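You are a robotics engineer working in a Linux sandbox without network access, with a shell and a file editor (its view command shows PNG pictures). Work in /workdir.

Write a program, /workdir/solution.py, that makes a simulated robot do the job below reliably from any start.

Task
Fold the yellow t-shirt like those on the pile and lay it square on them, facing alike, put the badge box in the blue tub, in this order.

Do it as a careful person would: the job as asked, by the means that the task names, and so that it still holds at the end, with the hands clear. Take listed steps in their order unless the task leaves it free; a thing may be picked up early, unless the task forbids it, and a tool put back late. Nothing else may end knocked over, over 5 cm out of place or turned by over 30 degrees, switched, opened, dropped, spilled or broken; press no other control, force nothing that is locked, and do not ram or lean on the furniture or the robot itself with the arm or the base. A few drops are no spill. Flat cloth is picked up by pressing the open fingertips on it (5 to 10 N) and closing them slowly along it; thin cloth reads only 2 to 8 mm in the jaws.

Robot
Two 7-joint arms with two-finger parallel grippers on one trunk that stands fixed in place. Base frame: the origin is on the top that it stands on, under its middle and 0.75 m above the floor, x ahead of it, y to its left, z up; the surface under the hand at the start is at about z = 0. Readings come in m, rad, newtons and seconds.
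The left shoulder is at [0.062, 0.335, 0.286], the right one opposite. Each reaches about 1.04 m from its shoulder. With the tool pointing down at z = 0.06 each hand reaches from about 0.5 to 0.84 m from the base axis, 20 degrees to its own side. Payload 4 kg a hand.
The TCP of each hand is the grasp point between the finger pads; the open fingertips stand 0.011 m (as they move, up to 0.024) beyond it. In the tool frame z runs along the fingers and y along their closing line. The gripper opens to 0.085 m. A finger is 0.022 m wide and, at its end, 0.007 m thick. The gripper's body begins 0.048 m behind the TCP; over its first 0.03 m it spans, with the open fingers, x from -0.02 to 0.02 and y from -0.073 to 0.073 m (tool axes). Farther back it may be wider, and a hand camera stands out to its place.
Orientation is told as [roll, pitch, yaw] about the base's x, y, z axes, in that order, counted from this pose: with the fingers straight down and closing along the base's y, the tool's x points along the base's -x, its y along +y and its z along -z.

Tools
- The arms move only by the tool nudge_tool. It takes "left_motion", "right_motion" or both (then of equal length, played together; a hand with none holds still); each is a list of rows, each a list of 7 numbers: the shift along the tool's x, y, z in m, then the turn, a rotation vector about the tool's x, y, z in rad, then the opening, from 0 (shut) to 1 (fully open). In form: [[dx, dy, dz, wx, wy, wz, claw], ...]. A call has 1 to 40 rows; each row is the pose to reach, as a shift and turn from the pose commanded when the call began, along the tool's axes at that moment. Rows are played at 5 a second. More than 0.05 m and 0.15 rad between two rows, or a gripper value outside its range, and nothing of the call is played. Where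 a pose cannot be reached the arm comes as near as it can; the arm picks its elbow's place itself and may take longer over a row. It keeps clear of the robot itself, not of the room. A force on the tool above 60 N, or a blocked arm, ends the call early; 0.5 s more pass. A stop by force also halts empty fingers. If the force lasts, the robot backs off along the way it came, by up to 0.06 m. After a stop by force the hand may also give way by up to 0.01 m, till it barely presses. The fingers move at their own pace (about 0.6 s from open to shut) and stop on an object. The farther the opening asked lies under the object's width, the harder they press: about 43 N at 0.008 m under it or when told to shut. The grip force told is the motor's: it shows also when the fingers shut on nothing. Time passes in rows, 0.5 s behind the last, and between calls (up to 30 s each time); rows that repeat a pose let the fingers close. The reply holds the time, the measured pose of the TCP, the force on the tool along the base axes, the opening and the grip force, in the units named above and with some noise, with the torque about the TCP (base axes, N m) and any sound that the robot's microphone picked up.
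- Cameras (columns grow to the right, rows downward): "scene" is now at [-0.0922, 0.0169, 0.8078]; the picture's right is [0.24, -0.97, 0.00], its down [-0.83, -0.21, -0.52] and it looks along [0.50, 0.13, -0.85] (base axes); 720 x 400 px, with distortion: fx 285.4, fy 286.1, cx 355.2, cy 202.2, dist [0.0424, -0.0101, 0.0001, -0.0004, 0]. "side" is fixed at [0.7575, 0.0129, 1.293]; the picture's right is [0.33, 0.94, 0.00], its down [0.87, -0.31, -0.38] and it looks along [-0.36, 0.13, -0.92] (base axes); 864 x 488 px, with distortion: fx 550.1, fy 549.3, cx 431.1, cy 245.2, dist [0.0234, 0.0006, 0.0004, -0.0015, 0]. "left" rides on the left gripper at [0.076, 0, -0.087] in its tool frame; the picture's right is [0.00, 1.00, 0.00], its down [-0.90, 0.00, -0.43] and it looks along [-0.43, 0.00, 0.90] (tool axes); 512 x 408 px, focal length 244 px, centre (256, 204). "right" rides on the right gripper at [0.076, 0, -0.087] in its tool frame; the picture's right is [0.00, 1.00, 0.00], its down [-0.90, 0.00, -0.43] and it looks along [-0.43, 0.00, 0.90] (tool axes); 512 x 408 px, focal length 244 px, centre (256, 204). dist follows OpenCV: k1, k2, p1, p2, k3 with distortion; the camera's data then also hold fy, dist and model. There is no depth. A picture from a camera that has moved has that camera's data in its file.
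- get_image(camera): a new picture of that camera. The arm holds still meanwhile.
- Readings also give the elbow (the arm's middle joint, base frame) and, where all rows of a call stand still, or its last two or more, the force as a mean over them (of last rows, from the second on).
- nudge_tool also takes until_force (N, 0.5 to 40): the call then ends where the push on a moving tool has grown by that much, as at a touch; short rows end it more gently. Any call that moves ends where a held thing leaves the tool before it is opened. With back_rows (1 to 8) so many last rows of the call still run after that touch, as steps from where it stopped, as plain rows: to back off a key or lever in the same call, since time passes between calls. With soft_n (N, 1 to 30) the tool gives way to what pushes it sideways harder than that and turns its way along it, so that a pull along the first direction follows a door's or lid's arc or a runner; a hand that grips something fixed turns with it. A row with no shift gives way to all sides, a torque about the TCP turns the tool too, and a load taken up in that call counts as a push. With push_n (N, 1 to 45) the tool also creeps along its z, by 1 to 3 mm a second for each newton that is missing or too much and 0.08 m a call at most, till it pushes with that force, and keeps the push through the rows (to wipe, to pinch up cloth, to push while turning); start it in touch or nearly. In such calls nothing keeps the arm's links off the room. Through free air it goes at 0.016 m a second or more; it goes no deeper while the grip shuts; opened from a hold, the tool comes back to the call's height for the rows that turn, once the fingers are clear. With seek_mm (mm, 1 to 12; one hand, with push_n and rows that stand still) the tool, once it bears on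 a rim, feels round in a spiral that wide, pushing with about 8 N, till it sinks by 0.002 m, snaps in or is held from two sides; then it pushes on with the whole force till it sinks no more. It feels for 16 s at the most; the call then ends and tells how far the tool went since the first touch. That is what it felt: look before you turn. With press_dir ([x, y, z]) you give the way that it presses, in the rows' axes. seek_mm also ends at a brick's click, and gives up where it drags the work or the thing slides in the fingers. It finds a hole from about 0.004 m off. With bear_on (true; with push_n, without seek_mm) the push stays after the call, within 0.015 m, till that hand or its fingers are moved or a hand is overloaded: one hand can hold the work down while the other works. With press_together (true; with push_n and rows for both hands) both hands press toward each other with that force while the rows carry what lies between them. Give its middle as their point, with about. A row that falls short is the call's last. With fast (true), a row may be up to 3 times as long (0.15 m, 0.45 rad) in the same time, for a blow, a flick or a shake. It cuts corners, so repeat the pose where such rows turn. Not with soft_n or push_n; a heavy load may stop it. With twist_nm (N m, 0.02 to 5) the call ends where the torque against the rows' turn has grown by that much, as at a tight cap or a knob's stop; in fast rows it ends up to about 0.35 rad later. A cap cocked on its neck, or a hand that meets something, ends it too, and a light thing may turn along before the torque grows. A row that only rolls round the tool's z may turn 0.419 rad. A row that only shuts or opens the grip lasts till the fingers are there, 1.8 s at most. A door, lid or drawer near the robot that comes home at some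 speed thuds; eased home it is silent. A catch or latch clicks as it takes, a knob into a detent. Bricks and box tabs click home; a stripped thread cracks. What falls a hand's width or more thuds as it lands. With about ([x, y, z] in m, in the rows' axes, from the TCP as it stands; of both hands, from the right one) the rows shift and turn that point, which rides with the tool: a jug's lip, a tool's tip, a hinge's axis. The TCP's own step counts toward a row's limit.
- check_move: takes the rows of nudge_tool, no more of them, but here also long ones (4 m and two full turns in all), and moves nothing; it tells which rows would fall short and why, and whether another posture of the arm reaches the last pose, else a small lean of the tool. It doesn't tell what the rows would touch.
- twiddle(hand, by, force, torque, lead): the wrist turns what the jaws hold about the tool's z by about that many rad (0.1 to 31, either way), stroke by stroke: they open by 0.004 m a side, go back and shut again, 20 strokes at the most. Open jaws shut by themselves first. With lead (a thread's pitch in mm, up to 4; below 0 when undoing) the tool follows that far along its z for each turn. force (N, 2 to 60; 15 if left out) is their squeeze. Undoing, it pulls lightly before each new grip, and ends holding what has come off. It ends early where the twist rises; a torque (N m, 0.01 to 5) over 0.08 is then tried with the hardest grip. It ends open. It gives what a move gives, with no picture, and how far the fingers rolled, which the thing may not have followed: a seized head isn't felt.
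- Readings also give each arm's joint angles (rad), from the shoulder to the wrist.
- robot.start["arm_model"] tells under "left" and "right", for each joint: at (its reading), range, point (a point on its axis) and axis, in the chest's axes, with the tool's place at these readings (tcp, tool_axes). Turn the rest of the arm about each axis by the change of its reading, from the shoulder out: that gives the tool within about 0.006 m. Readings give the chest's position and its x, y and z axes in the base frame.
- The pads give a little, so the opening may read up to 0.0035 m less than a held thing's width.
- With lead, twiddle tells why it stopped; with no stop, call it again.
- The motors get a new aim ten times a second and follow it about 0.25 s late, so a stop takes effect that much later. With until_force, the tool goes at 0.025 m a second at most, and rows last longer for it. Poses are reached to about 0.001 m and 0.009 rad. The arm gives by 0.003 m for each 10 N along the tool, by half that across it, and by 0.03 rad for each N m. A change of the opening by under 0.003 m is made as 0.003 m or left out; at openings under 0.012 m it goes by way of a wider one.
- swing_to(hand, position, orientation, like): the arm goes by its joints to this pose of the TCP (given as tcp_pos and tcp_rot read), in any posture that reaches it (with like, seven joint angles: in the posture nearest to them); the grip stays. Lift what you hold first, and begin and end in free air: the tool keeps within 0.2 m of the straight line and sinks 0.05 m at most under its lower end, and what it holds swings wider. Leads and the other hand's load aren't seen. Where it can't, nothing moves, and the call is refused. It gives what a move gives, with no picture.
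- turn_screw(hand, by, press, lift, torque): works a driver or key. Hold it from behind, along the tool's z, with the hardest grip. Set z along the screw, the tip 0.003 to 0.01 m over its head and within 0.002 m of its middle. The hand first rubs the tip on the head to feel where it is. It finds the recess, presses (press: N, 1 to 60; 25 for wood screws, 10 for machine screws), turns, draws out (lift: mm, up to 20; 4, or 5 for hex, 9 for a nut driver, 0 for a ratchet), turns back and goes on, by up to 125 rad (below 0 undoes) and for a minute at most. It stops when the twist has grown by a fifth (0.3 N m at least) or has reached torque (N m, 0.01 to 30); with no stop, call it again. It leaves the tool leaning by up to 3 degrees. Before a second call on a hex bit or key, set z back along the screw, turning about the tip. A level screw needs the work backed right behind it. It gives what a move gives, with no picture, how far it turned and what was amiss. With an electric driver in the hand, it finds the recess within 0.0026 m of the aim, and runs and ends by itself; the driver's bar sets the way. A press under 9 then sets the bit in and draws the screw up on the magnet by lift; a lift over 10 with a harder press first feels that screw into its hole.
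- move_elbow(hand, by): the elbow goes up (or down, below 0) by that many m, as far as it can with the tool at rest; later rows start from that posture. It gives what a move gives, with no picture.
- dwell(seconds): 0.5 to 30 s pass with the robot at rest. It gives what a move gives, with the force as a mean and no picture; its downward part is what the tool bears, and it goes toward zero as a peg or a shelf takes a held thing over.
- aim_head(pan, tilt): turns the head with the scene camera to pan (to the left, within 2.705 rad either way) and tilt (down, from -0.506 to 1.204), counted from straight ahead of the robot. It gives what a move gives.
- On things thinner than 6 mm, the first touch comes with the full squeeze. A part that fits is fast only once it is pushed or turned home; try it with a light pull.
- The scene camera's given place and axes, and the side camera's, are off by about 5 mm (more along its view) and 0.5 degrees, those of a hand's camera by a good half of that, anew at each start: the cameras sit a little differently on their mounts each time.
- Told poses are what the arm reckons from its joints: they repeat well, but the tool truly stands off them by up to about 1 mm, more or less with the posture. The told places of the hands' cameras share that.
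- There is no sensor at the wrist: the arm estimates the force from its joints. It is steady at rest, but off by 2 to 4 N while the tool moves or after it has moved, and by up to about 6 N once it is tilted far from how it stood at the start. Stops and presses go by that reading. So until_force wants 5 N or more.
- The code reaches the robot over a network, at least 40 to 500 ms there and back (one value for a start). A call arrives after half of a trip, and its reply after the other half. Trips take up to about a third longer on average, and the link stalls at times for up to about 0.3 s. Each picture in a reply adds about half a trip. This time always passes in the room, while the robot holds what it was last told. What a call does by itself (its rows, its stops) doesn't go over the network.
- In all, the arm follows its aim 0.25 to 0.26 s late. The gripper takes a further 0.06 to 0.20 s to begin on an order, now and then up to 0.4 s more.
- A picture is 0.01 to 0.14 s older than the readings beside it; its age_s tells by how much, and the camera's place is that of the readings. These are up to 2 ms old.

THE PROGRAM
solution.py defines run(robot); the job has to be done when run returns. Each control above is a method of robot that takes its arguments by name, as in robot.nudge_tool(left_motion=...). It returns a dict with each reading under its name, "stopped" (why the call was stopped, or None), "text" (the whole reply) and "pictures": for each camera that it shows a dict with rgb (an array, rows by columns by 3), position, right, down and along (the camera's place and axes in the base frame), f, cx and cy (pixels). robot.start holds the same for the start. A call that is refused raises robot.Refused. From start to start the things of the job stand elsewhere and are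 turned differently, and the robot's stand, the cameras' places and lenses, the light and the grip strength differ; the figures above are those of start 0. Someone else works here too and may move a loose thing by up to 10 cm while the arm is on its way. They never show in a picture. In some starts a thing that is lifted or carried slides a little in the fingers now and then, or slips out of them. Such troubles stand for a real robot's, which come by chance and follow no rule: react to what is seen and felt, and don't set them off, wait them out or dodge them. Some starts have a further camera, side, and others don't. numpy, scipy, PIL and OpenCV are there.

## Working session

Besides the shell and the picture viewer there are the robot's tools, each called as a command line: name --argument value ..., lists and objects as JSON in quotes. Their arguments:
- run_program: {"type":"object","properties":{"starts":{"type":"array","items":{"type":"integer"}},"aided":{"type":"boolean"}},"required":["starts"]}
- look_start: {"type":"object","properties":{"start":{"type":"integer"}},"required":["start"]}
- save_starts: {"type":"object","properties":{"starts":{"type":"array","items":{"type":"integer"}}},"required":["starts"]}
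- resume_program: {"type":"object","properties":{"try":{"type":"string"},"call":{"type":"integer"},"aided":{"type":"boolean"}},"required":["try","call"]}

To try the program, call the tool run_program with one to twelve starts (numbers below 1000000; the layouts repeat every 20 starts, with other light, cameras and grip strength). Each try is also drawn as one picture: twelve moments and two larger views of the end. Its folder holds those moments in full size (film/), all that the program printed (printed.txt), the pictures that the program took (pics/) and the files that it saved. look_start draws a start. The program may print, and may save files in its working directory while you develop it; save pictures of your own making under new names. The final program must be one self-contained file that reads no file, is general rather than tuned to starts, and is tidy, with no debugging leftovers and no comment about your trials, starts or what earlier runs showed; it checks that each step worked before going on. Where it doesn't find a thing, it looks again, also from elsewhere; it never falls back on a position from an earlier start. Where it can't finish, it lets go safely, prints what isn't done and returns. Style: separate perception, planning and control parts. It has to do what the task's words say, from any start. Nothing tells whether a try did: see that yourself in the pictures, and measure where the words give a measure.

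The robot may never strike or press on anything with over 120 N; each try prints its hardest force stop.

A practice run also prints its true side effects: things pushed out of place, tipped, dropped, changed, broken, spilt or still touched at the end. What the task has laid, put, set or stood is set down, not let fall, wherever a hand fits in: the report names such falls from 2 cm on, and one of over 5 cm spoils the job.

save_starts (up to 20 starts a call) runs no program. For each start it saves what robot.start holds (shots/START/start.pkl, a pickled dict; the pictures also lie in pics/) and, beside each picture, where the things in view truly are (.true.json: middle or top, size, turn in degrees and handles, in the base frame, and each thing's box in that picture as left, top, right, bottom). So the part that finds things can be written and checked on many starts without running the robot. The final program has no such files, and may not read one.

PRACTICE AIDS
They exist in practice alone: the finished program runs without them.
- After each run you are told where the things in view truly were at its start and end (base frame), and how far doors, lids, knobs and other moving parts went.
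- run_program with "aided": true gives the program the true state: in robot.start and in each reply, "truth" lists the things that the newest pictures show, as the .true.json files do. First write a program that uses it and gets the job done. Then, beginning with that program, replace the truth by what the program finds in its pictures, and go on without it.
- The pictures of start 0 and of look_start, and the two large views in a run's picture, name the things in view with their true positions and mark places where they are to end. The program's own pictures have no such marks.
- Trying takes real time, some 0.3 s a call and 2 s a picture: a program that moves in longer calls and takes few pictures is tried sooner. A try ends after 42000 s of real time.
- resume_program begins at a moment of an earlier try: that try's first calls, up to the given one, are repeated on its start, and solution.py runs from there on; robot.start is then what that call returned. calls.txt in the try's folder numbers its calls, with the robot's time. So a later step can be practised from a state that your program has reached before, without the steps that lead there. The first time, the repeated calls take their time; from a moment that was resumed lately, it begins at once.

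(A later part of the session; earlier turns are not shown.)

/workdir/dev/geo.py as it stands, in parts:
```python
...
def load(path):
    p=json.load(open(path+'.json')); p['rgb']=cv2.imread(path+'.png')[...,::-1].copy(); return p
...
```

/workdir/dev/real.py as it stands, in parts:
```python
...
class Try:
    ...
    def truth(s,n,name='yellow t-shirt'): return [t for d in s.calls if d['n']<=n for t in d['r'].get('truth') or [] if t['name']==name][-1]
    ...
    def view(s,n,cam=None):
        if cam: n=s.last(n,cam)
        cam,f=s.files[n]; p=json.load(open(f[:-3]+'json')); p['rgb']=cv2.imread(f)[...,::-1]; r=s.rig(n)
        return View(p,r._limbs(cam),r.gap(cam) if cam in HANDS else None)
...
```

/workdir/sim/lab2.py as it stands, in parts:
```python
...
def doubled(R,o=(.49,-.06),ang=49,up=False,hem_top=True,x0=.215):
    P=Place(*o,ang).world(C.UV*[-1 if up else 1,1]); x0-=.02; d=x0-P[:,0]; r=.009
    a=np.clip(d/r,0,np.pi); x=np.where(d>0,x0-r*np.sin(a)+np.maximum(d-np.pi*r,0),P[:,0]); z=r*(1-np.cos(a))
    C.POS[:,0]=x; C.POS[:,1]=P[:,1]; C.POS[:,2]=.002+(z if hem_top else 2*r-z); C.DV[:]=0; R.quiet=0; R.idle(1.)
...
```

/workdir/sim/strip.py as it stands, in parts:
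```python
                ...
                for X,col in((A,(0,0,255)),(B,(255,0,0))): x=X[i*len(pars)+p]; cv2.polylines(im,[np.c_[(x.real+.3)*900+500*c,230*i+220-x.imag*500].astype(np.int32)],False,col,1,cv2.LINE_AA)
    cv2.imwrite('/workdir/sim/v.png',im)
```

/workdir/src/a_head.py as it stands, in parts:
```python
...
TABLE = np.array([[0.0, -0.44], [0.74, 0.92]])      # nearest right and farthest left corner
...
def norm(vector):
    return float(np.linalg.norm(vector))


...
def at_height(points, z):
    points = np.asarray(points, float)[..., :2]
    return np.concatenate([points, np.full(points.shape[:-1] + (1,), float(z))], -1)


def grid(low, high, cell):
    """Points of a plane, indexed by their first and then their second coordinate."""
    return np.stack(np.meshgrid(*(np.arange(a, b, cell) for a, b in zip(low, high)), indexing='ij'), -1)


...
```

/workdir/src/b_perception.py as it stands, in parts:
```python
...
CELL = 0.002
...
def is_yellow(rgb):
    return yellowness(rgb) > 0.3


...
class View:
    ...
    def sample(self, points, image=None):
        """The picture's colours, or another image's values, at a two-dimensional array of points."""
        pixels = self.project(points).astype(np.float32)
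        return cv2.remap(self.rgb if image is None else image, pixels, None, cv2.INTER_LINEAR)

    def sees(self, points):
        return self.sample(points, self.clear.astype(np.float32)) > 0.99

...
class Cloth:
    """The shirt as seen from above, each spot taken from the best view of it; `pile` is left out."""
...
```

```bash
cd /workdir/dev; ls; ls /tmp/doubled.pkl; time python3 an22.py; cat an19.py; cat real.py; cat tail.py
```

```text
an1.py
an10.py
an11.py
an12.py
an13.py
an14.py
an15.py
an16.py
an17.py
an18.py
an19.py
an2.py
an20.py
an21.py
an22.py
an3.py
an4.py
an5.py
an6.py
an7.py
an8.py
an9.py
b1.py
b2.py
b3.py
b4.py
base.py
c1.py
col.py
d1.py
d2.py
d3.py
e2.py
e3.py
flap.py
geo.py
hm.py
kin.py
m1.py
m_left0.png
m_left1.png
m_scene0.png
m_scene1.png
m_side0.png
m_side1.png
mk.sh
mock.py
mont.py
ortho.py
p1.py
p2.py
p3.py
per.py
pick.py
q1.py
q2.py
q3.py
q4.py
q5.py
q6.py
q7.py
real.py
st1.py
st2.py
st3.py
st4.py
st5.py
st6.py
t1.py
tail.py
tr.py
trace.py
v.png
v2.png
v2.py
v3.py
/tmp/doubled.pkl
('015', 0, 55) m 0.0025 droop 0.007 err 0.00 x 0.50 a 56 clear 0.179  area 0.197 1:0.01 3:0.04 [0.033 0.05 ] 0.741
('015', 0, 104) m 0.0063 droop 0.009 err 0.27 x 0.46 a 55 clear 0.257  area 0.157 1:0.01 3:0.04 [0.027 0.032] 0.772
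('015', 0, 154) m 0.0013 droop -0.000 err 0.01 x 0.48 a 132 clear 0.289  area 0.215 3:0.01 1:0.01 [0.038 0.032] 0.777
('015', 0, 185) m 0.0065 droop -0.002 err 0.49 x 0.41 a 35 clear 0.186  area 0.138 2:0.01 0:0.01 [0.041 0.028] 0.766
('015', 0, 215) m 0.0015 droop 0.000 err 0.01 x 0.53 a 131 clear 0.314  area 0.235 3:0.02 1:0.01 [0.047 0.028] 0.779
('015', 0, 252) m 0.0069 droop -0.004 err 0.51 x 0.38 a 41 clear 0.160  area 0.127 2:0.03 0:0.01 [0.034 0.023] 0.769
('015', 0, 288) m 0.0055 droop 0.014 err 0.15 x 0.51 a 124 clear 0.192  area 0.201 3:0.01 1:0.01 [0.052 0.029] 0.790
('015', 0, 326) m 0.0014 droop 0.003 err 0.00 x 0.43 a 134 clear 0.202  area 0.199 3:0.02 1:0.01 [0.048 0.027] 0.779
('015', 0, 374) m 0.0068 droop 0.002 err 0.52 x 0.40 a 30 clear 0.127  area 0.167 2:0.00 0:0.01 [0.053 0.028] 0.781
('015', 0, 404) m 0.0025 droop 0.014 err 0.01 x 0.39 a 45 clear 0.170  area 0.185 0:0.02 2:0.01 [0.026 0.038] 0.794
('015', 0, 435) m 0.0053 droop 0.009 err 0.15 x 0.46 a 45 clear 0.260  area 0.208 1:0.01 3:0.16 [0.038 0.047] 0.758
('015', 0, 463) m 0.0020 droop -0.003 err 0.00 x 0.36 a 37 clear 0.131  area 0.166 0:0.01 2:0.02 [0.021 0.035] 0.806
('015', 0, 494) m 0.0012 droop -0.002 err 0.00 x 0.44 a 45 clear 0.203  area 0.204 1:0.02 3:0.01 [0.028 0.048] 0.771
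('015', 1, 55) m 0.0012 droop -0.000 err 0.00 x 0.48 a 51 clear 0.256  area 0.209 1:0.03 3:0.00 [0.028 0.045] 0.780
('015', 1, 110) m 0.0046 droop 0.011 err 0.15 x 0.52 a 60 clear 0.247  area 0.180 1:0.02 3:0.02 [0.022 0.048] 0.779
('015', 1, 140) m 0.0011 droop -0.000 err 0.01 x 0.51 a 129 clear 0.326  area 0.217 2:0.03 0:0.02 [0.038 0.025] 0.777
('015', 2, 53) m 0.0013 droop 0.000 err 0.00 x 0.49 a 52 clear 0.255  area 0.204 1:0.00 3:0.00 [0.026 0.042] 0.784
('015', 3, 65) m 0.0061 droop 0.007 err 0.26 x 0.43 a 65 clear 0.215  area 0.150 1:0.01 3:0.01 [0.032 0.03 ] 0.772
('015', 3, 97) m 0.0015 droop 0.004 err 0.01 x 0.38 a 35 clear 0.169  area 0.191 1:0.01 3:0.07 [0.03  0.045] 0.750
('015', 4, 53) m 0.0013 droop 0.000 err 0.00 x 0.47 a 49 clear 0.263  area 0.200 1:0.00 3:0.01 [0.028 0.039] 0.785
('015', 11, 67) m 0.0012 droop 0.001 err 0.00 x 0.51 a 53 clear 0.297  area 0.211 1:0.02 3:0.02 [0.028 0.038] 0.790
('016', 5, 51) m 0.0014 droop -0.002 err 0.00 x 0.47 a 48 clear 0.239  area 0.203 1:0.00 3:0.03 [0.03  0.046] 0.768
('016', 6, 65) m 0.0014 droop -0.003 err 0.00 x 0.49 a 51 clear 0.282  area 0.212 1:0.01 3:0.02 [0.029 0.041] 0.790
('016', 7, 69) m 0.0053 droop -0.010 err 0.33 x 0.45 a 57 clear 0.222  area 0.155 1:0.00 3:0.03 [0.038 0.03 ] 0.765
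('016', 7, 99) m 0.0019 droop 0.003 err 0.00 x 0.37 a 38 clear 0.173  area 0.183 1:0.01 3:0.04 [0.028 0.044] 0.756
('016', 8, 71) m 0.0056 droop 0.010 err 0.30 x 0.43 a 60 clear 0.208  area 0.168 0:0.00 2:0.00 [0.032 0.038] 0.784
('016', 8, 119) m 0.0066 droop 0.013 err 0.08 x 0.37 a 19 clear 0.131  area 0.189 0:0.01 N:0.07 [0.038 0.05 ] 0.760
('016', 9, 51) m 0.0011 droop -0.002 err 0.00 x 0.40 a 43 clear 0.166  area 0.193 1:0.01 3:0.00 [0.03  0.044] 0.785
('016', 9, 99) m 0.0014 droop -0.004 err 0.01 x 0.47 a 134 clear 0.169  area 0.204 3:0.03 1:0.01 [0.046 0.029] 0.756
('016', 9, 132) m 0.0014 droop -0.002 err 0.01 x 0.37 a 135 clear 0.230  area 0.171 2:0.09 0:0.00 [0.035 0.024] 0.775
('016', 10, 65) m 0.0013 droop -0.004 err 0.01 x 0.50 a 53 clear 0.286  area 0.210 1:0.02 3:0.01 [0.029 0.039] 0.784
('016', 12, 61) m 0.0071 droop 0.010 err 0.04 x 0.42 a 21 clear 0.147  area 0.069 2:0.02 1:0.07 [0.034 0.04 ] 0.442
('016', 12, 100) m 0.0011 droop 0.000 err 0.00 x 0.53 a 52 clear 0.324  area 0.220 1:0.02 3:0.01 [0.025 0.038] 0.787
('016', 13, 77) m 0.0050 droop 0.000 err 0.01 x 0.45 a 136 clear 0.228  area 0.184 3:0.01 1:0.01 [0.033 0.029] 0.780
('016', 13, 120) m 0.0037 droop -0.010 err 0.01 x 0.34 a 139 clear 0.178  area 0.168 2:0.09 0:0.01 [0.033 0.03 ] 0.776
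('016', 14, 51) m 0.0016 droop 0.004 err 0.01 x 0.50 a 52 clear 0.325  area 0.218 1:0.05 3:0.01 [0.031 0.041] 0.745
('016', 15, 53) m 0.0012 droop -0.000 err 0.00 x 0.50 a 54 clear 0.314  area 0.210 1:0.01 3:0.00 [0.029 0.037] 0.774
('016', 16, 57) m 0.0016 droop 0.000 err 0.01 x 0.46 a 50 clear 0.268  area 0.208 1:0.01 3:0.01 [0.027 0.039] 0.787
('016', 17, 65) m 0.0015 droop -0.001 err 0.00 x 0.50 a 53 clear 0.292  area 0.213 1:0.02 3:0.02 [0.032 0.039] 0.780
('017', 20, 53) m 0.0013 droop 0.001 err 0.01 x 0.46 a 48 clear 0.260  area 0.191 1:0.00 3:0.01 [0.024 0.041] 0.749
('017', 20, 178) m 0.0014 droop -0.001 err 0.01 x 0.50 a 49 clear 0.275  area 0.222 1:0.02 3:0.02 [0.028 0.049] 0.751
('017', 21, 51) m 0.0014 droop -0.002 err 0.00 x 0.41 a 45 clear 0.199  area 0.193 1:0.01 3:0.03 [0.03  0.041] 0.778
('017', 21, 194) m 0.0013 droop -0.002 err 0.00 x 0.52 a 138 clear 0.311  area 0.252 3:0.01 1:0.00 [0.042 0.039] 0.787
('017', 22, 74) m 0.0013 droop -0.004 err 0.00 x 0.41 a 44 clear 0.180  area 0.197 1:0.00 3:0.01 [0.029 0.046] 0.770
('017', 22, 121) m 0.0054 droop 0.012 err 0.14 x 0.48 a 52 clear 0.144  area 0.187 1:0.01 3:0.01 [0.029 0.055] 0.778
('017', 22, 153) m 0.0015 droop 0.002 err 0.00 x 0.54 a 54 clear 0.329  area 0.228 0:0.01 2:0.01 [0.023 0.044] 0.792
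('017', 22, 190) m 0.0066 droop -0.010 err 0.29 x 0.48 a 63 clear 0.116  area 0.208 1:0.02 3:0.01 [0.037 0.051] 0.786
('017', 22, 220) m 0.0069 droop 0.006 err 0.16 x 0.38 a 16 clear 0.191  area 0.200 0:0.01 N:0.06 [0.044 0.043] 0.764
('017', 23, 67) m 0.0013 droop -0.001 err 0.00 x 0.48 a 52 clear 0.249  area 0.206 1:0.01 3:0.01 [0.033 0.045] 0.762
('017', 24, 53) m 0.0057 droop 0.008 err 0.15 x 0.44 a 60 clear 0.140  area 0.192 1:0.01 3:0.02 [0.039 0.046] 0.790
('017', 24, 105) m 0.0036 droop 0.000 err 0.00 x 0.31 a 34 clear 0.134  area 0.182 1:0.00 3:0.08 [0.035 0.038] 0.755
('017', 24, 153) m 0.0046 droop 0.005 err 0.15 x 0.34 a 142 clear 0.118  area 0.143 N:0.04 1:0.03 [0.031 0.035] 0.728
('017', 24, 181) m 0.0025 droop 0.002 err 0.00 x 0.44 a 143 clear 0.225  area 0.187 2:0.02 0:0.05 [0.031 0.034] 0.752
('017', 25, 136) m 0.0012 droop -0.000 err 0.00 x 0.47 a 49 clear 0.256  area 0.198 1:0.03 3:0.00 [0.028 0.039] 0.782
('017', 26, 63) m 0.0014 droop 0.003 err 0.00 x 0.49 a 50 clear 0.265  area 0.212 1:0.02 3:0.00 [0.029 0.045] 0.779
('017', 27, 77) m 0.0062 droop 0.002 err 0.58 x 0.25 a 101 clear 0.047  area 0.115 0:0.02 2:0.03 [0.015 0.037] 0.765
('017', 27, 110) m 0.0059 droop 0.020 err 0.28 x 0.48 a 63 clear 0.256  area 0.175 0:0.01 N:0.08 [0.034 0.042] 0.758
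('017', 27, 154) m 0.0018 droop 0.010 err 0.01 x 0.48 a 52 clear 0.163  area 0.180 1:0.02 3:0.01 [0.029 0.045] 0.756
('017', 27, 198) m 0.0060 droop -0.005 err 0.69 x 0.29 a 152 clear 0.118  area 0.184 0:0.12 N:0.02 [0.036 0.039] 0.751
('017', 28, 53) m 0.0012 droop -0.002 err 0.00 x 0.41 a 46 clear 0.160  area 0.194 1:0.00 3:0.02 [0.03  0.045] 0.794
('017', 31, 51) m 0.0055 droop 0.012 err 0.15 x 0.47 a 63 clear 0.201  area 0.189 1:0.01 3:0.01 [0.036 0.045] 0.786
('017', 31, 81) m 0.0070 droop 0.012 err 0.26 x 0.41 a 45 clear 0.179  area 0.117 0:0.04 N:0.03 [0.025 0.032] 0.754
('017', 31, 148) m 0.0028 droop 0.014 err 0.00 x 0.52 a 47 clear 0.309  area 0.226 1:0.03 3:0.01 [0.036 0.04 ] 0.759
('017', 31, 176) m 0.0041 droop 0.012 err 0.00 x 0.31 a 43 clear 0.126  area 0.163 0:0.01 2:0.03 [0.032 0.035] 0.761
('017', 38, 77) m 0.0020 droop 0.002 err 0.01 x 0.44 a 42 clear 0.155  area 0.203 1:0.01 3:0.02 [0.03  0.051] 0.776
('017', 38, 161) m 0.0056 droop 0.002 err 0.25 x 0.45 a 31 clear 0.237  area 0.168 1:0.06 N:0.01 [0.039 0.041] 0.710
('017', 38, 205) m 0.0055 droop 0.007 err 0.03 x 0.45 a 51 clear 0.229  area 0.196 0:0.02 2:0.03 [0.024 0.049] 0.776
('017', 39, 81) m 0.0011 droop -0.004 err 0.01 x 0.51 a 53 clear 0.313  area 0.222 0:0.01 2:0.00 [0.024 0.04 ] 0.797
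('017', 39, 132) m 0.0019 droop 0.017 err 0.01 x 0.44 a 48 clear 0.162  area 0.195 1:0.01 3:0.00 [0.03  0.049] 0.770
('017', 39, 166) m 0.0014 droop 0.001 err 0.00 x 0.53 a 123 clear 0.319  area 0.206 3:0.01 1:0.02 [0.038 0.022] 0.768
('017', 39, 201) m 0.0012 droop -0.005 err 0.00 x 0.52 a 133 clear 0.330  area 0.235 2:0.00 0:0.01 [0.039 0.031] 0.785
"""doubled states: neck misfit, shoulder spots, diameter ends against truth, what the spread gave"""
from real import *
def neck_fit(c):
    import scipy.optimize as so
    res=[]; ls=Cloth.find_neck.__globals__['least_squares']
    def spy(*a,**k):
        r=ls(*a,**k); res.append(r); return r
    Cloth.find_neck.__globals__['least_squares']=spy; p=c.find_neck(); Cloth.find_neck.__globals__['least_squares']=ls
    b=min(res,key=lambda f:f.cost); return p,norm(b.fun)/np.sqrt(27),Place(*Place(*b.x).world(-top_edge(0.0)),wrap(b.x[2]))
import pickle; store={}
for run in sys.argv[1:]:
  for d in sorted(glob.glob(f'/workdir/keep/{run}_start*'),key=lambda d:int(d.split('start')[1])):
    lane=int(d.split('start')[1]); T=Try(run,lane); ink=np.load(T.dir+'/ink.npy')
    for n in T.marks(r'< .*take_corners None'):
        ks=[k for k,(c,f) in T.files.items() if k>n and c=='right']
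        if not ks or min(ks)+1 not in T.files: continue
        k=min(ks)+1; t=T.truth(k); views=[T.view(k,c) for c in('left','right','scene')]; c=Cloth(views,T.pile(k))
        if not c.area: continue
        p,m,q=neck_fit(c); pr=c.find_print(ink)
        hull=cv2.convexHull(c.points[c.mask].astype(np.float32))[:,0]; D=np.linalg.norm(hull[:,None]-hull,axis=-1); i,j=np.unravel_index(D.argmax(),D.shape); ends=sorted([hull[i],hull[j]],key=lambda e:-e[1])
        P=np.array(t['own_corners']+[t['neck']])[:,:2]
        e=' '.join(f"{'0123N'[np.linalg.norm(P-x,axis=1).argmin()]}:{np.linalg.norm(P-x,axis=1).min():.2f}" for x in ends)
        nx=[l for l in T.log if 'find_hem' in l and k<int(re.search(r'\[(\d+)\]',l)[1])<k+20]
        fold=q.local([(0.21,0.5),(0.21,-0.2)])
        print(run,lane,n,f'area {c.area:.3f} dia {D.max():.3f}',e,np.round(ends,2).tolist(),'PRINT' if pr else '     ',f'neck {m:.4f} err {norm(q.world(top_edge(0.))-P[4]):.2f} x {q.origin[0]:.2f} a {q.angle:.0f}',q.local(shoulder_spots(c,q))[:,0] if m<.008 else '',nx[0].split('find_hem')[1] if nx else '')
        store[run,lane,n]=(c,t,ink,T.pile(k))
pickle.dump({k:(v[0].__dict__,v[1],v[2]) for k,v in store.items()},open('/tmp/doubled.pkl','wb'))
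"""offline access to real tries: views with limbs, states"""
import json,glob,re,os,sys,numpy as np,cv2
sys.path.insert(0,'/workdir/sim'); import mont
np.set_printoptions(precision=3,suppress=True,linewidth=220)
for _f in sorted(glob.glob('/workdir/src/?_*.py')): exec(compile(open(_f).read(),_f,'exec'))
class Try:
    def __init__(s,run,lane):
        s.dir=(glob.glob(f'/workdir/keep/{run}_*start{lane}') or glob.glob(f'/workdir/runs/{run}_*start{lane}'))[0]; s.lane=lane
        s.calls=[d for d in map(json.loads,open(s.dir+'/calls.jsonl')) if 'r' in d]; s.log=open(s.dir+'/log.txt').read().split('\n')
        s.files={}
        for cam in('scene','left','right','side'):
            fs=[f for f in sorted(glob.glob(f'{s.dir}/pics/*_{cam}.png')) if not os.path.basename(f).startswith('000_')]
            for d,f in zip([d for d in s.calls if d['name']=='get_image' and d['kw']['camera']==cam],fs): s.files[d['n']]=(cam,f)
    def state(s,n): return [d['r'] for d in s.calls if d['n']<=n and 'left_tcp_pos' in d['r']][-1]
    def truth(s,n,name='yellow t-shirt'): return [t for d in s.calls if d['n']<=n for t in d['r'].get('truth') or [] if t['name']==name][-1]
    def marks(s,key): return [int(re.search(r'\[(\d+)\]',l)[1]) for l in s.log if re.search(key,l) and re.search(r'\[(\d+)\]',l)]
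    def rig(s,n):
        r=Rig.__new__(Rig); r.state=s.state(n); return r
    def tip(s,n,h): return s.rig(n)._measured(h)[0]
    def last(s,n,cam): return max(k for k,(c,f) in s.files.items() if k<=n and c==cam)
    def view(s,n,cam=None):
        if cam: n=s.last(n,cam)
        cam,f=s.files[n]; p=json.load(open(f[:-3]+'json')); p['rgb']=cv2.imread(f)[...,::-1]; r=s.rig(n)
        return View(p,r._limbs(cam),r.gap(cam) if cam in HANDS else None)
    def pile(s,n=999):
        l=[l for l in s.log if re.search(r'< .*find_pile B',l) and int(re.search(r'\[(\d+)\]',l)[1])<=n][-1]; v=[float(x) for x in re.findall(r'-?\d+\.?\d*',l.split('B(')[1])]
        return Block(v[0],v[1],v[2],v[3:6])


# ======================================================================== DEV ONLY
import json as _json, os as _os, time as _time, traceback as _tb, pickle as _pickle
np.set_printoptions(precision=3, suppress=True, linewidth=200)
_LOG = open('log.txt', 'w'); _J = open('calls.jsonl', 'w')
try: LANE = int(_os.getcwd().rsplit('start', 1)[1].split('_')[0])
except Exception: LANE = 0
_print = print
def log(*a):
    _LOG.write(' '.join(map(str, a)) + '\n'); _LOG.flush()
def print(*a):
    log('PRINT', *a); _print(*a)
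class Stop(BaseException): pass
class Proxy:
    def __init__(s, robot):
        s.r = robot; s.start = robot.start; s.Refused = robot.Refused; s.n = 0; s.t = robot.start.get('t', 0); s.side = 'side' in robot.start.get('pictures', {}) or _os.path.exists('pics/000_side.png')
        s.truth = {}; s.deadline = DEADLINE; s.note('start', {}, {k: v for k, v in robot.start.items() if k != 'arm_model'})
    def note(s, name, kw, r):
        _J.write(_json.dumps({'n': s.n, 'name': name, 'kw': kw, 'r': {k: v for k, v in r.items() if k != 'pictures'}}, default=lambda o: np.asarray(o).tolist()) + '\n'); _J.flush()
        for t in r.get('truth') or []: s.truth[t['name']] = t
    def __getattr__(s, name):
        def call(**kw):
            if _time.time() > s.deadline: raise Stop()
            t = _time.time()
            try: r = getattr(s.r, name)(**kw)
            except s.Refused as e:
                log(f'   REFUSED {name} {e}'); _J.write(_json.dumps({'n': s.n, 'name': name, 'kw': kw, 'refused': str(e)}, default=lambda o: np.asarray(o).tolist()) + '\n'); raise
            s.n += 1; s.note(name, kw, r); hands = [h for h in HANDS if h + '_motion' in kw or kw.get('hand') == h]
            opt = {k: v for k, v in kw.items() if k in ('fast', 'push_n', 'until_force', 'camera')}
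            rows = len(kw[hands[0] + '_motion']) if name == 'nudge_tool' else ''
            dt = r.get('t', s.t) - s.t; s.t = r.get('t', s.t)
            log(f"   [{s.n}] {name} {rows} {opt or ''} t={s.t} dt={dt:.1f} real={_time.time() - t:.0f} {_time.strftime('%H:%M')}", ('STOP ' + r['stopped'][:150]) if r.get('stopped') else '')
            for h in hands:
                log(f"        {h[0]} {np.array(r[h + '_tcp_pos'])} F{np.array(r[h + '_force'])} w={r[h + '_width']} g={r[h + '_grip_force']} q{np.round(r[h + '_joint angles'], 1)}")
            extra = [l for l in r.get('text', '').split('\n') if l and not l.startswith(('t:', 'left_', 'right_', 'chest', 'head pan', 'left joints', 'right joints', 'stopped')) and name != 'get_image']
            if extra: log('        TEXT', ' | '.join(extra)[:400])
            return r
        return call
    def snap(s, *cams):
        for c in cams:
            if c != 'side' or s.side: s.get_image(camera=c)
def brief(x):
    if isinstance(x, Block): return f'B({x.origin} {x.angle:.0f} {x.size})'
    if isinstance(x, Place): return f'P({x.origin} {x.angle:.0f})'
    if isinstance(x, (tuple, list)): return '(' + ','.join(map(brief, x)) + ')'
    if isinstance(x, float): return f'{x:.3f}'
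    return str(x) if isinstance(x, (str, int, np.ndarray, type(None), np.bool_)) else ''
PX = None
def trace(owner, name, after=()):
    fn = getattr(owner, name) if owner else globals()[name]
    def w(*a, **k):
        if owner in (Folder, Desk): log(f'> [{PX.n}] {name}')
        try: r = fn(*a, **k)
        except Trouble as e:
            log(f'< [{PX.n}] t={PX.t} {name} TROUBLE {e}'); raise
        log(f'< [{PX.n}] t={PX.t} {name} {brief(r)}')
        PX.snap(*after)
        return r
    setattr(owner, name, w) if owner else globals().__setitem__(name, w)
def _wrapfind(name, attr):
    fn = getattr(Cloth, name)
    def f(self, *a):
        pl = fn(self, *a); m = getattr(self, attr, 9)
        im = np.dstack([self.mask * 200, self.ink * 255, ~self.seen * 100]).astype(np.uint8)
        if pl: cv2.polylines(im, [np.rint(((pl.world(np.vstack([top_edge(np.linspace(-.374, .374, 60)), [(.235, .25), (.235, .365), (-.235, .365), (-.235, .25)]])) - TABLE[0]) / CELL)[:, ::-1]).astype(np.int32)], True, (0, 255, 255))
        im = im[::-1, ::-1].copy(); cv2.putText(im, f'{LANE}:{PX.n} {name[5:]} {m:.4f}', (4, 350), 0, .8, (0, 255, 0), 2); cv2.imwrite(f'm{PX.n:03d}_{name[5:]}.png', im)
        log(f'  {name} {m:.4f} {brief(pl)} area {self.area:.3f}')
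        return pl
    setattr(Cloth, name, f)
_wrapfind('find_neck', 'neck_misfit'); _wrapfind('find_print', 'print_misfit')
def save_state(folder):
    log(f'STATE {PX.n} ' + repr(_pickle.dumps(({k: (v if not isinstance(v, Block) else ('B', *v.origin, v.angle, tuple(v.size), v.foot)) for k, v in folder.desk.__dict__.items() if k not in ('rig', 'ink')}, folder.rig.now, folder.tried)).hex()))
    np.save('ink.npy', folder.desk.ink)
_run = run
def run(robot):
    global PX
    PX = Proxy(robot); log('LANE', LANE, _time.ctime())
    try: dev_run(PX)
    except Stop: log('STOPPED', _time.ctime())
    except Exception: log(_tb.format_exc())
    log('END', PX.t, _time.ctime())
real	0m14.891s
user	0m14.731s
sys	0m0.292s
```

```bash
cd /workdir/dev; cp /tmp/doubled.pkl /workdir/keep/doubled.pkl; cat > an23.py <<'EOF'
from real import *
import pickle
S=pickle.load(open('/workdir/keep/doubled.pkl','rb'))
tiles=[]
for key,(d,t,ink) in S.items():
    if key[0]!=sys.argv[1]: continue
    c=Cloth.__new__(Cloth); c.__dict__=d
    im=np.dstack([c.mask*160,c.mask*160+c.ink*0,c.mask*160]).astype(np.uint8); im[c.ink>0.4]=(255,0,0)
    P=np.array(t['own_corners']+[t['neck']])[:,:2]
    im=im[::-1,::-1].copy()
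    for p,l in zip(P,'0123N'):
        q=(p-TABLE[0])/CELL; cv2.putText(im,l,(int(im.shape[1]-q[1])-8,int(im.shape[0]-q[0])+8),0,.9,(0,0,255),2)
    cv2.putText(im,f'{key[1]}:{key[2]}',(130,30),0,.9,(0,255,0),2)
    tiles.append(cv2.resize(im[:,120:],None,fx=.5,fy=.5,interpolation=cv2.INTER_AREA))
while len(tiles)%6: tiles.append(tiles[0]*0)
cv2.imwrite('/workdir/sim/v.png',np.vstack([np.hstack(tiles[i:i+6]) for i in range(0,len(tiles),6)]))
EOF
python3 an23.py 017
```

```text
(no output)
```

View /workdir/sim/v.png

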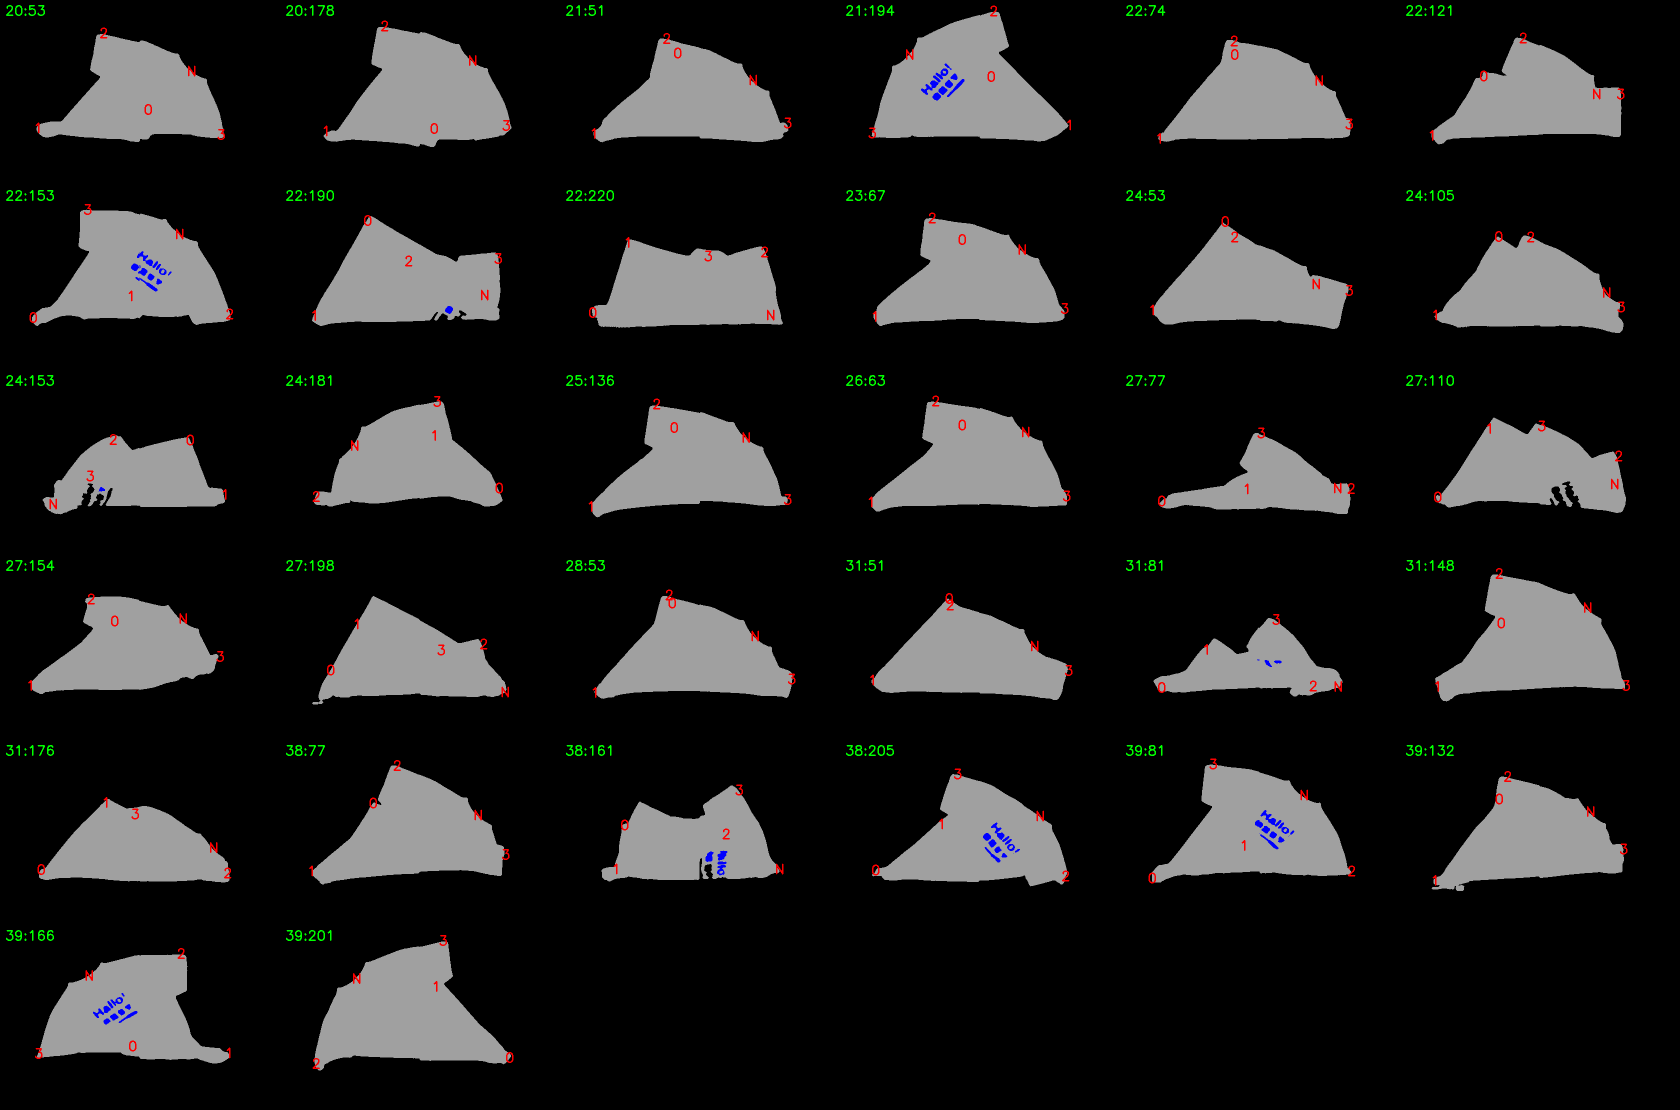

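```bash
cd /workdir/dev; cat an14.py; cat > an24.py <<'EOF'
from real import *
tiles=[]
for spec in sys.argv[1:]:
    run,lane,n=spec.split(':'); lane=int(lane); n=int(n); T=Try(run,lane)
    ks=[k for k,(c,f) in T.files.items() if k>n and c=='right']; k=min(ks)+1; t=T.truth(k)
    views=[T.view(k,c) for c in('left','right')]
    pts=at_height(grid((0.12,-0.32),(0.76,0.62),0.0016),0.006)
    col=np.zeros(pts.shape,np.float32); best=np.full(pts.shape[:2],9.)
    for v in views:
        d=np.linalg.norm(pts-v.position,axis=-1); b=v.sees(pts)&(d<best); col[b]=v.sample(pts)[b]; best[b]=d[b]
    g=col[...,0]*.5+col[...,1]*.5; m=is_yellow(col); lo,hi=np.percentile(g[m],(1,99.5))
    im=np.uint8(np.clip((g-lo)/(hi-lo),0,1)*215+40)*m; im=np.dstack([im]*3).astype(np.uint8)[::-1,::-1].copy()
    P=np.array(t['own_corners']+[t['neck']])
    for p,l in zip(P,'0123N'):
        q=(p[:2]-(0.12,-0.32))/0.0016; cv2.putText(im,f'{l}:{p[2]*1000:.0f}',(int(im.shape[1]-q[1])-4,int(im.shape[0]-q[0])+4),0,.5,(0,0,255),2)
    cv2.putText(im,spec,(5,20),0,.6,(0,255,0),2); tiles.append(im)
while len(tiles)%3: tiles.append(tiles[0]*0)
cv2.imwrite('/workdir/sim/v.png',np.vstack([np.hstack(tiles[i:i+3]) for i in range(0,len(tiles),3)]))
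EOF
python3 an24.py 017:21:51 017:22:74 017:28:53 017:22:121 017:24:53 017:31:51 017:38:77 017:39:132 017:26:63
```

```text
"""an14.py RUN:lane:n ... doubled states with true corners (n = take_corners mark)"""
import sys; sys.path.insert(0,'/workdir/dev')
from real import *
ims=[];labs=[]
def mosaic(views):
    P=at_height(grid(*TABLE,CELL),.004); col=np.zeros(P.shape,np.float32); co=np.full(P.shape[:2],np.inf)
    for v in views:
        d=np.linalg.norm(P-v.position,axis=-1)*(1 if v.on_hand else 10); b=v.sees(P)&(d<co); col[b]=v.sample(P)[b]; co[b]=d[b]
    return np.ascontiguousarray(np.uint8(np.clip(col*1.3,0,255))[...,::-1])
for spec in sys.argv[1:]:
    run,lane,n=spec.split(':'); T=Try(run,int(lane))
    ns=T.marks(r'< .*take_corners None') if n=='*' else [int(n)]
    for n in ns:
        ks=[k for k,(c,f) in T.files.items() if k>n and c=='right']
        if not ks: continue
        k=min(ks)+1; t=T.truth(k)
        im=mosaic([T.view(k,c) for c in('left','right','scene')])[::-1,::-1][20:330,130:620].copy()
        for i,p in enumerate(t['own_corners']+[t['neck']]):
            a,b=(np.array(p[:2])-TABLE[0])/CELL; cv2.putText(im,'0123N'[i],(int(679-b-130)-5,int(369-a-20)+5),0,.6,(255,0,0),2)
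        ims.append(im); labs.append(f'{run}:{lane}:{n}')
mont.montage(ims,4,470,labels=labs)
```

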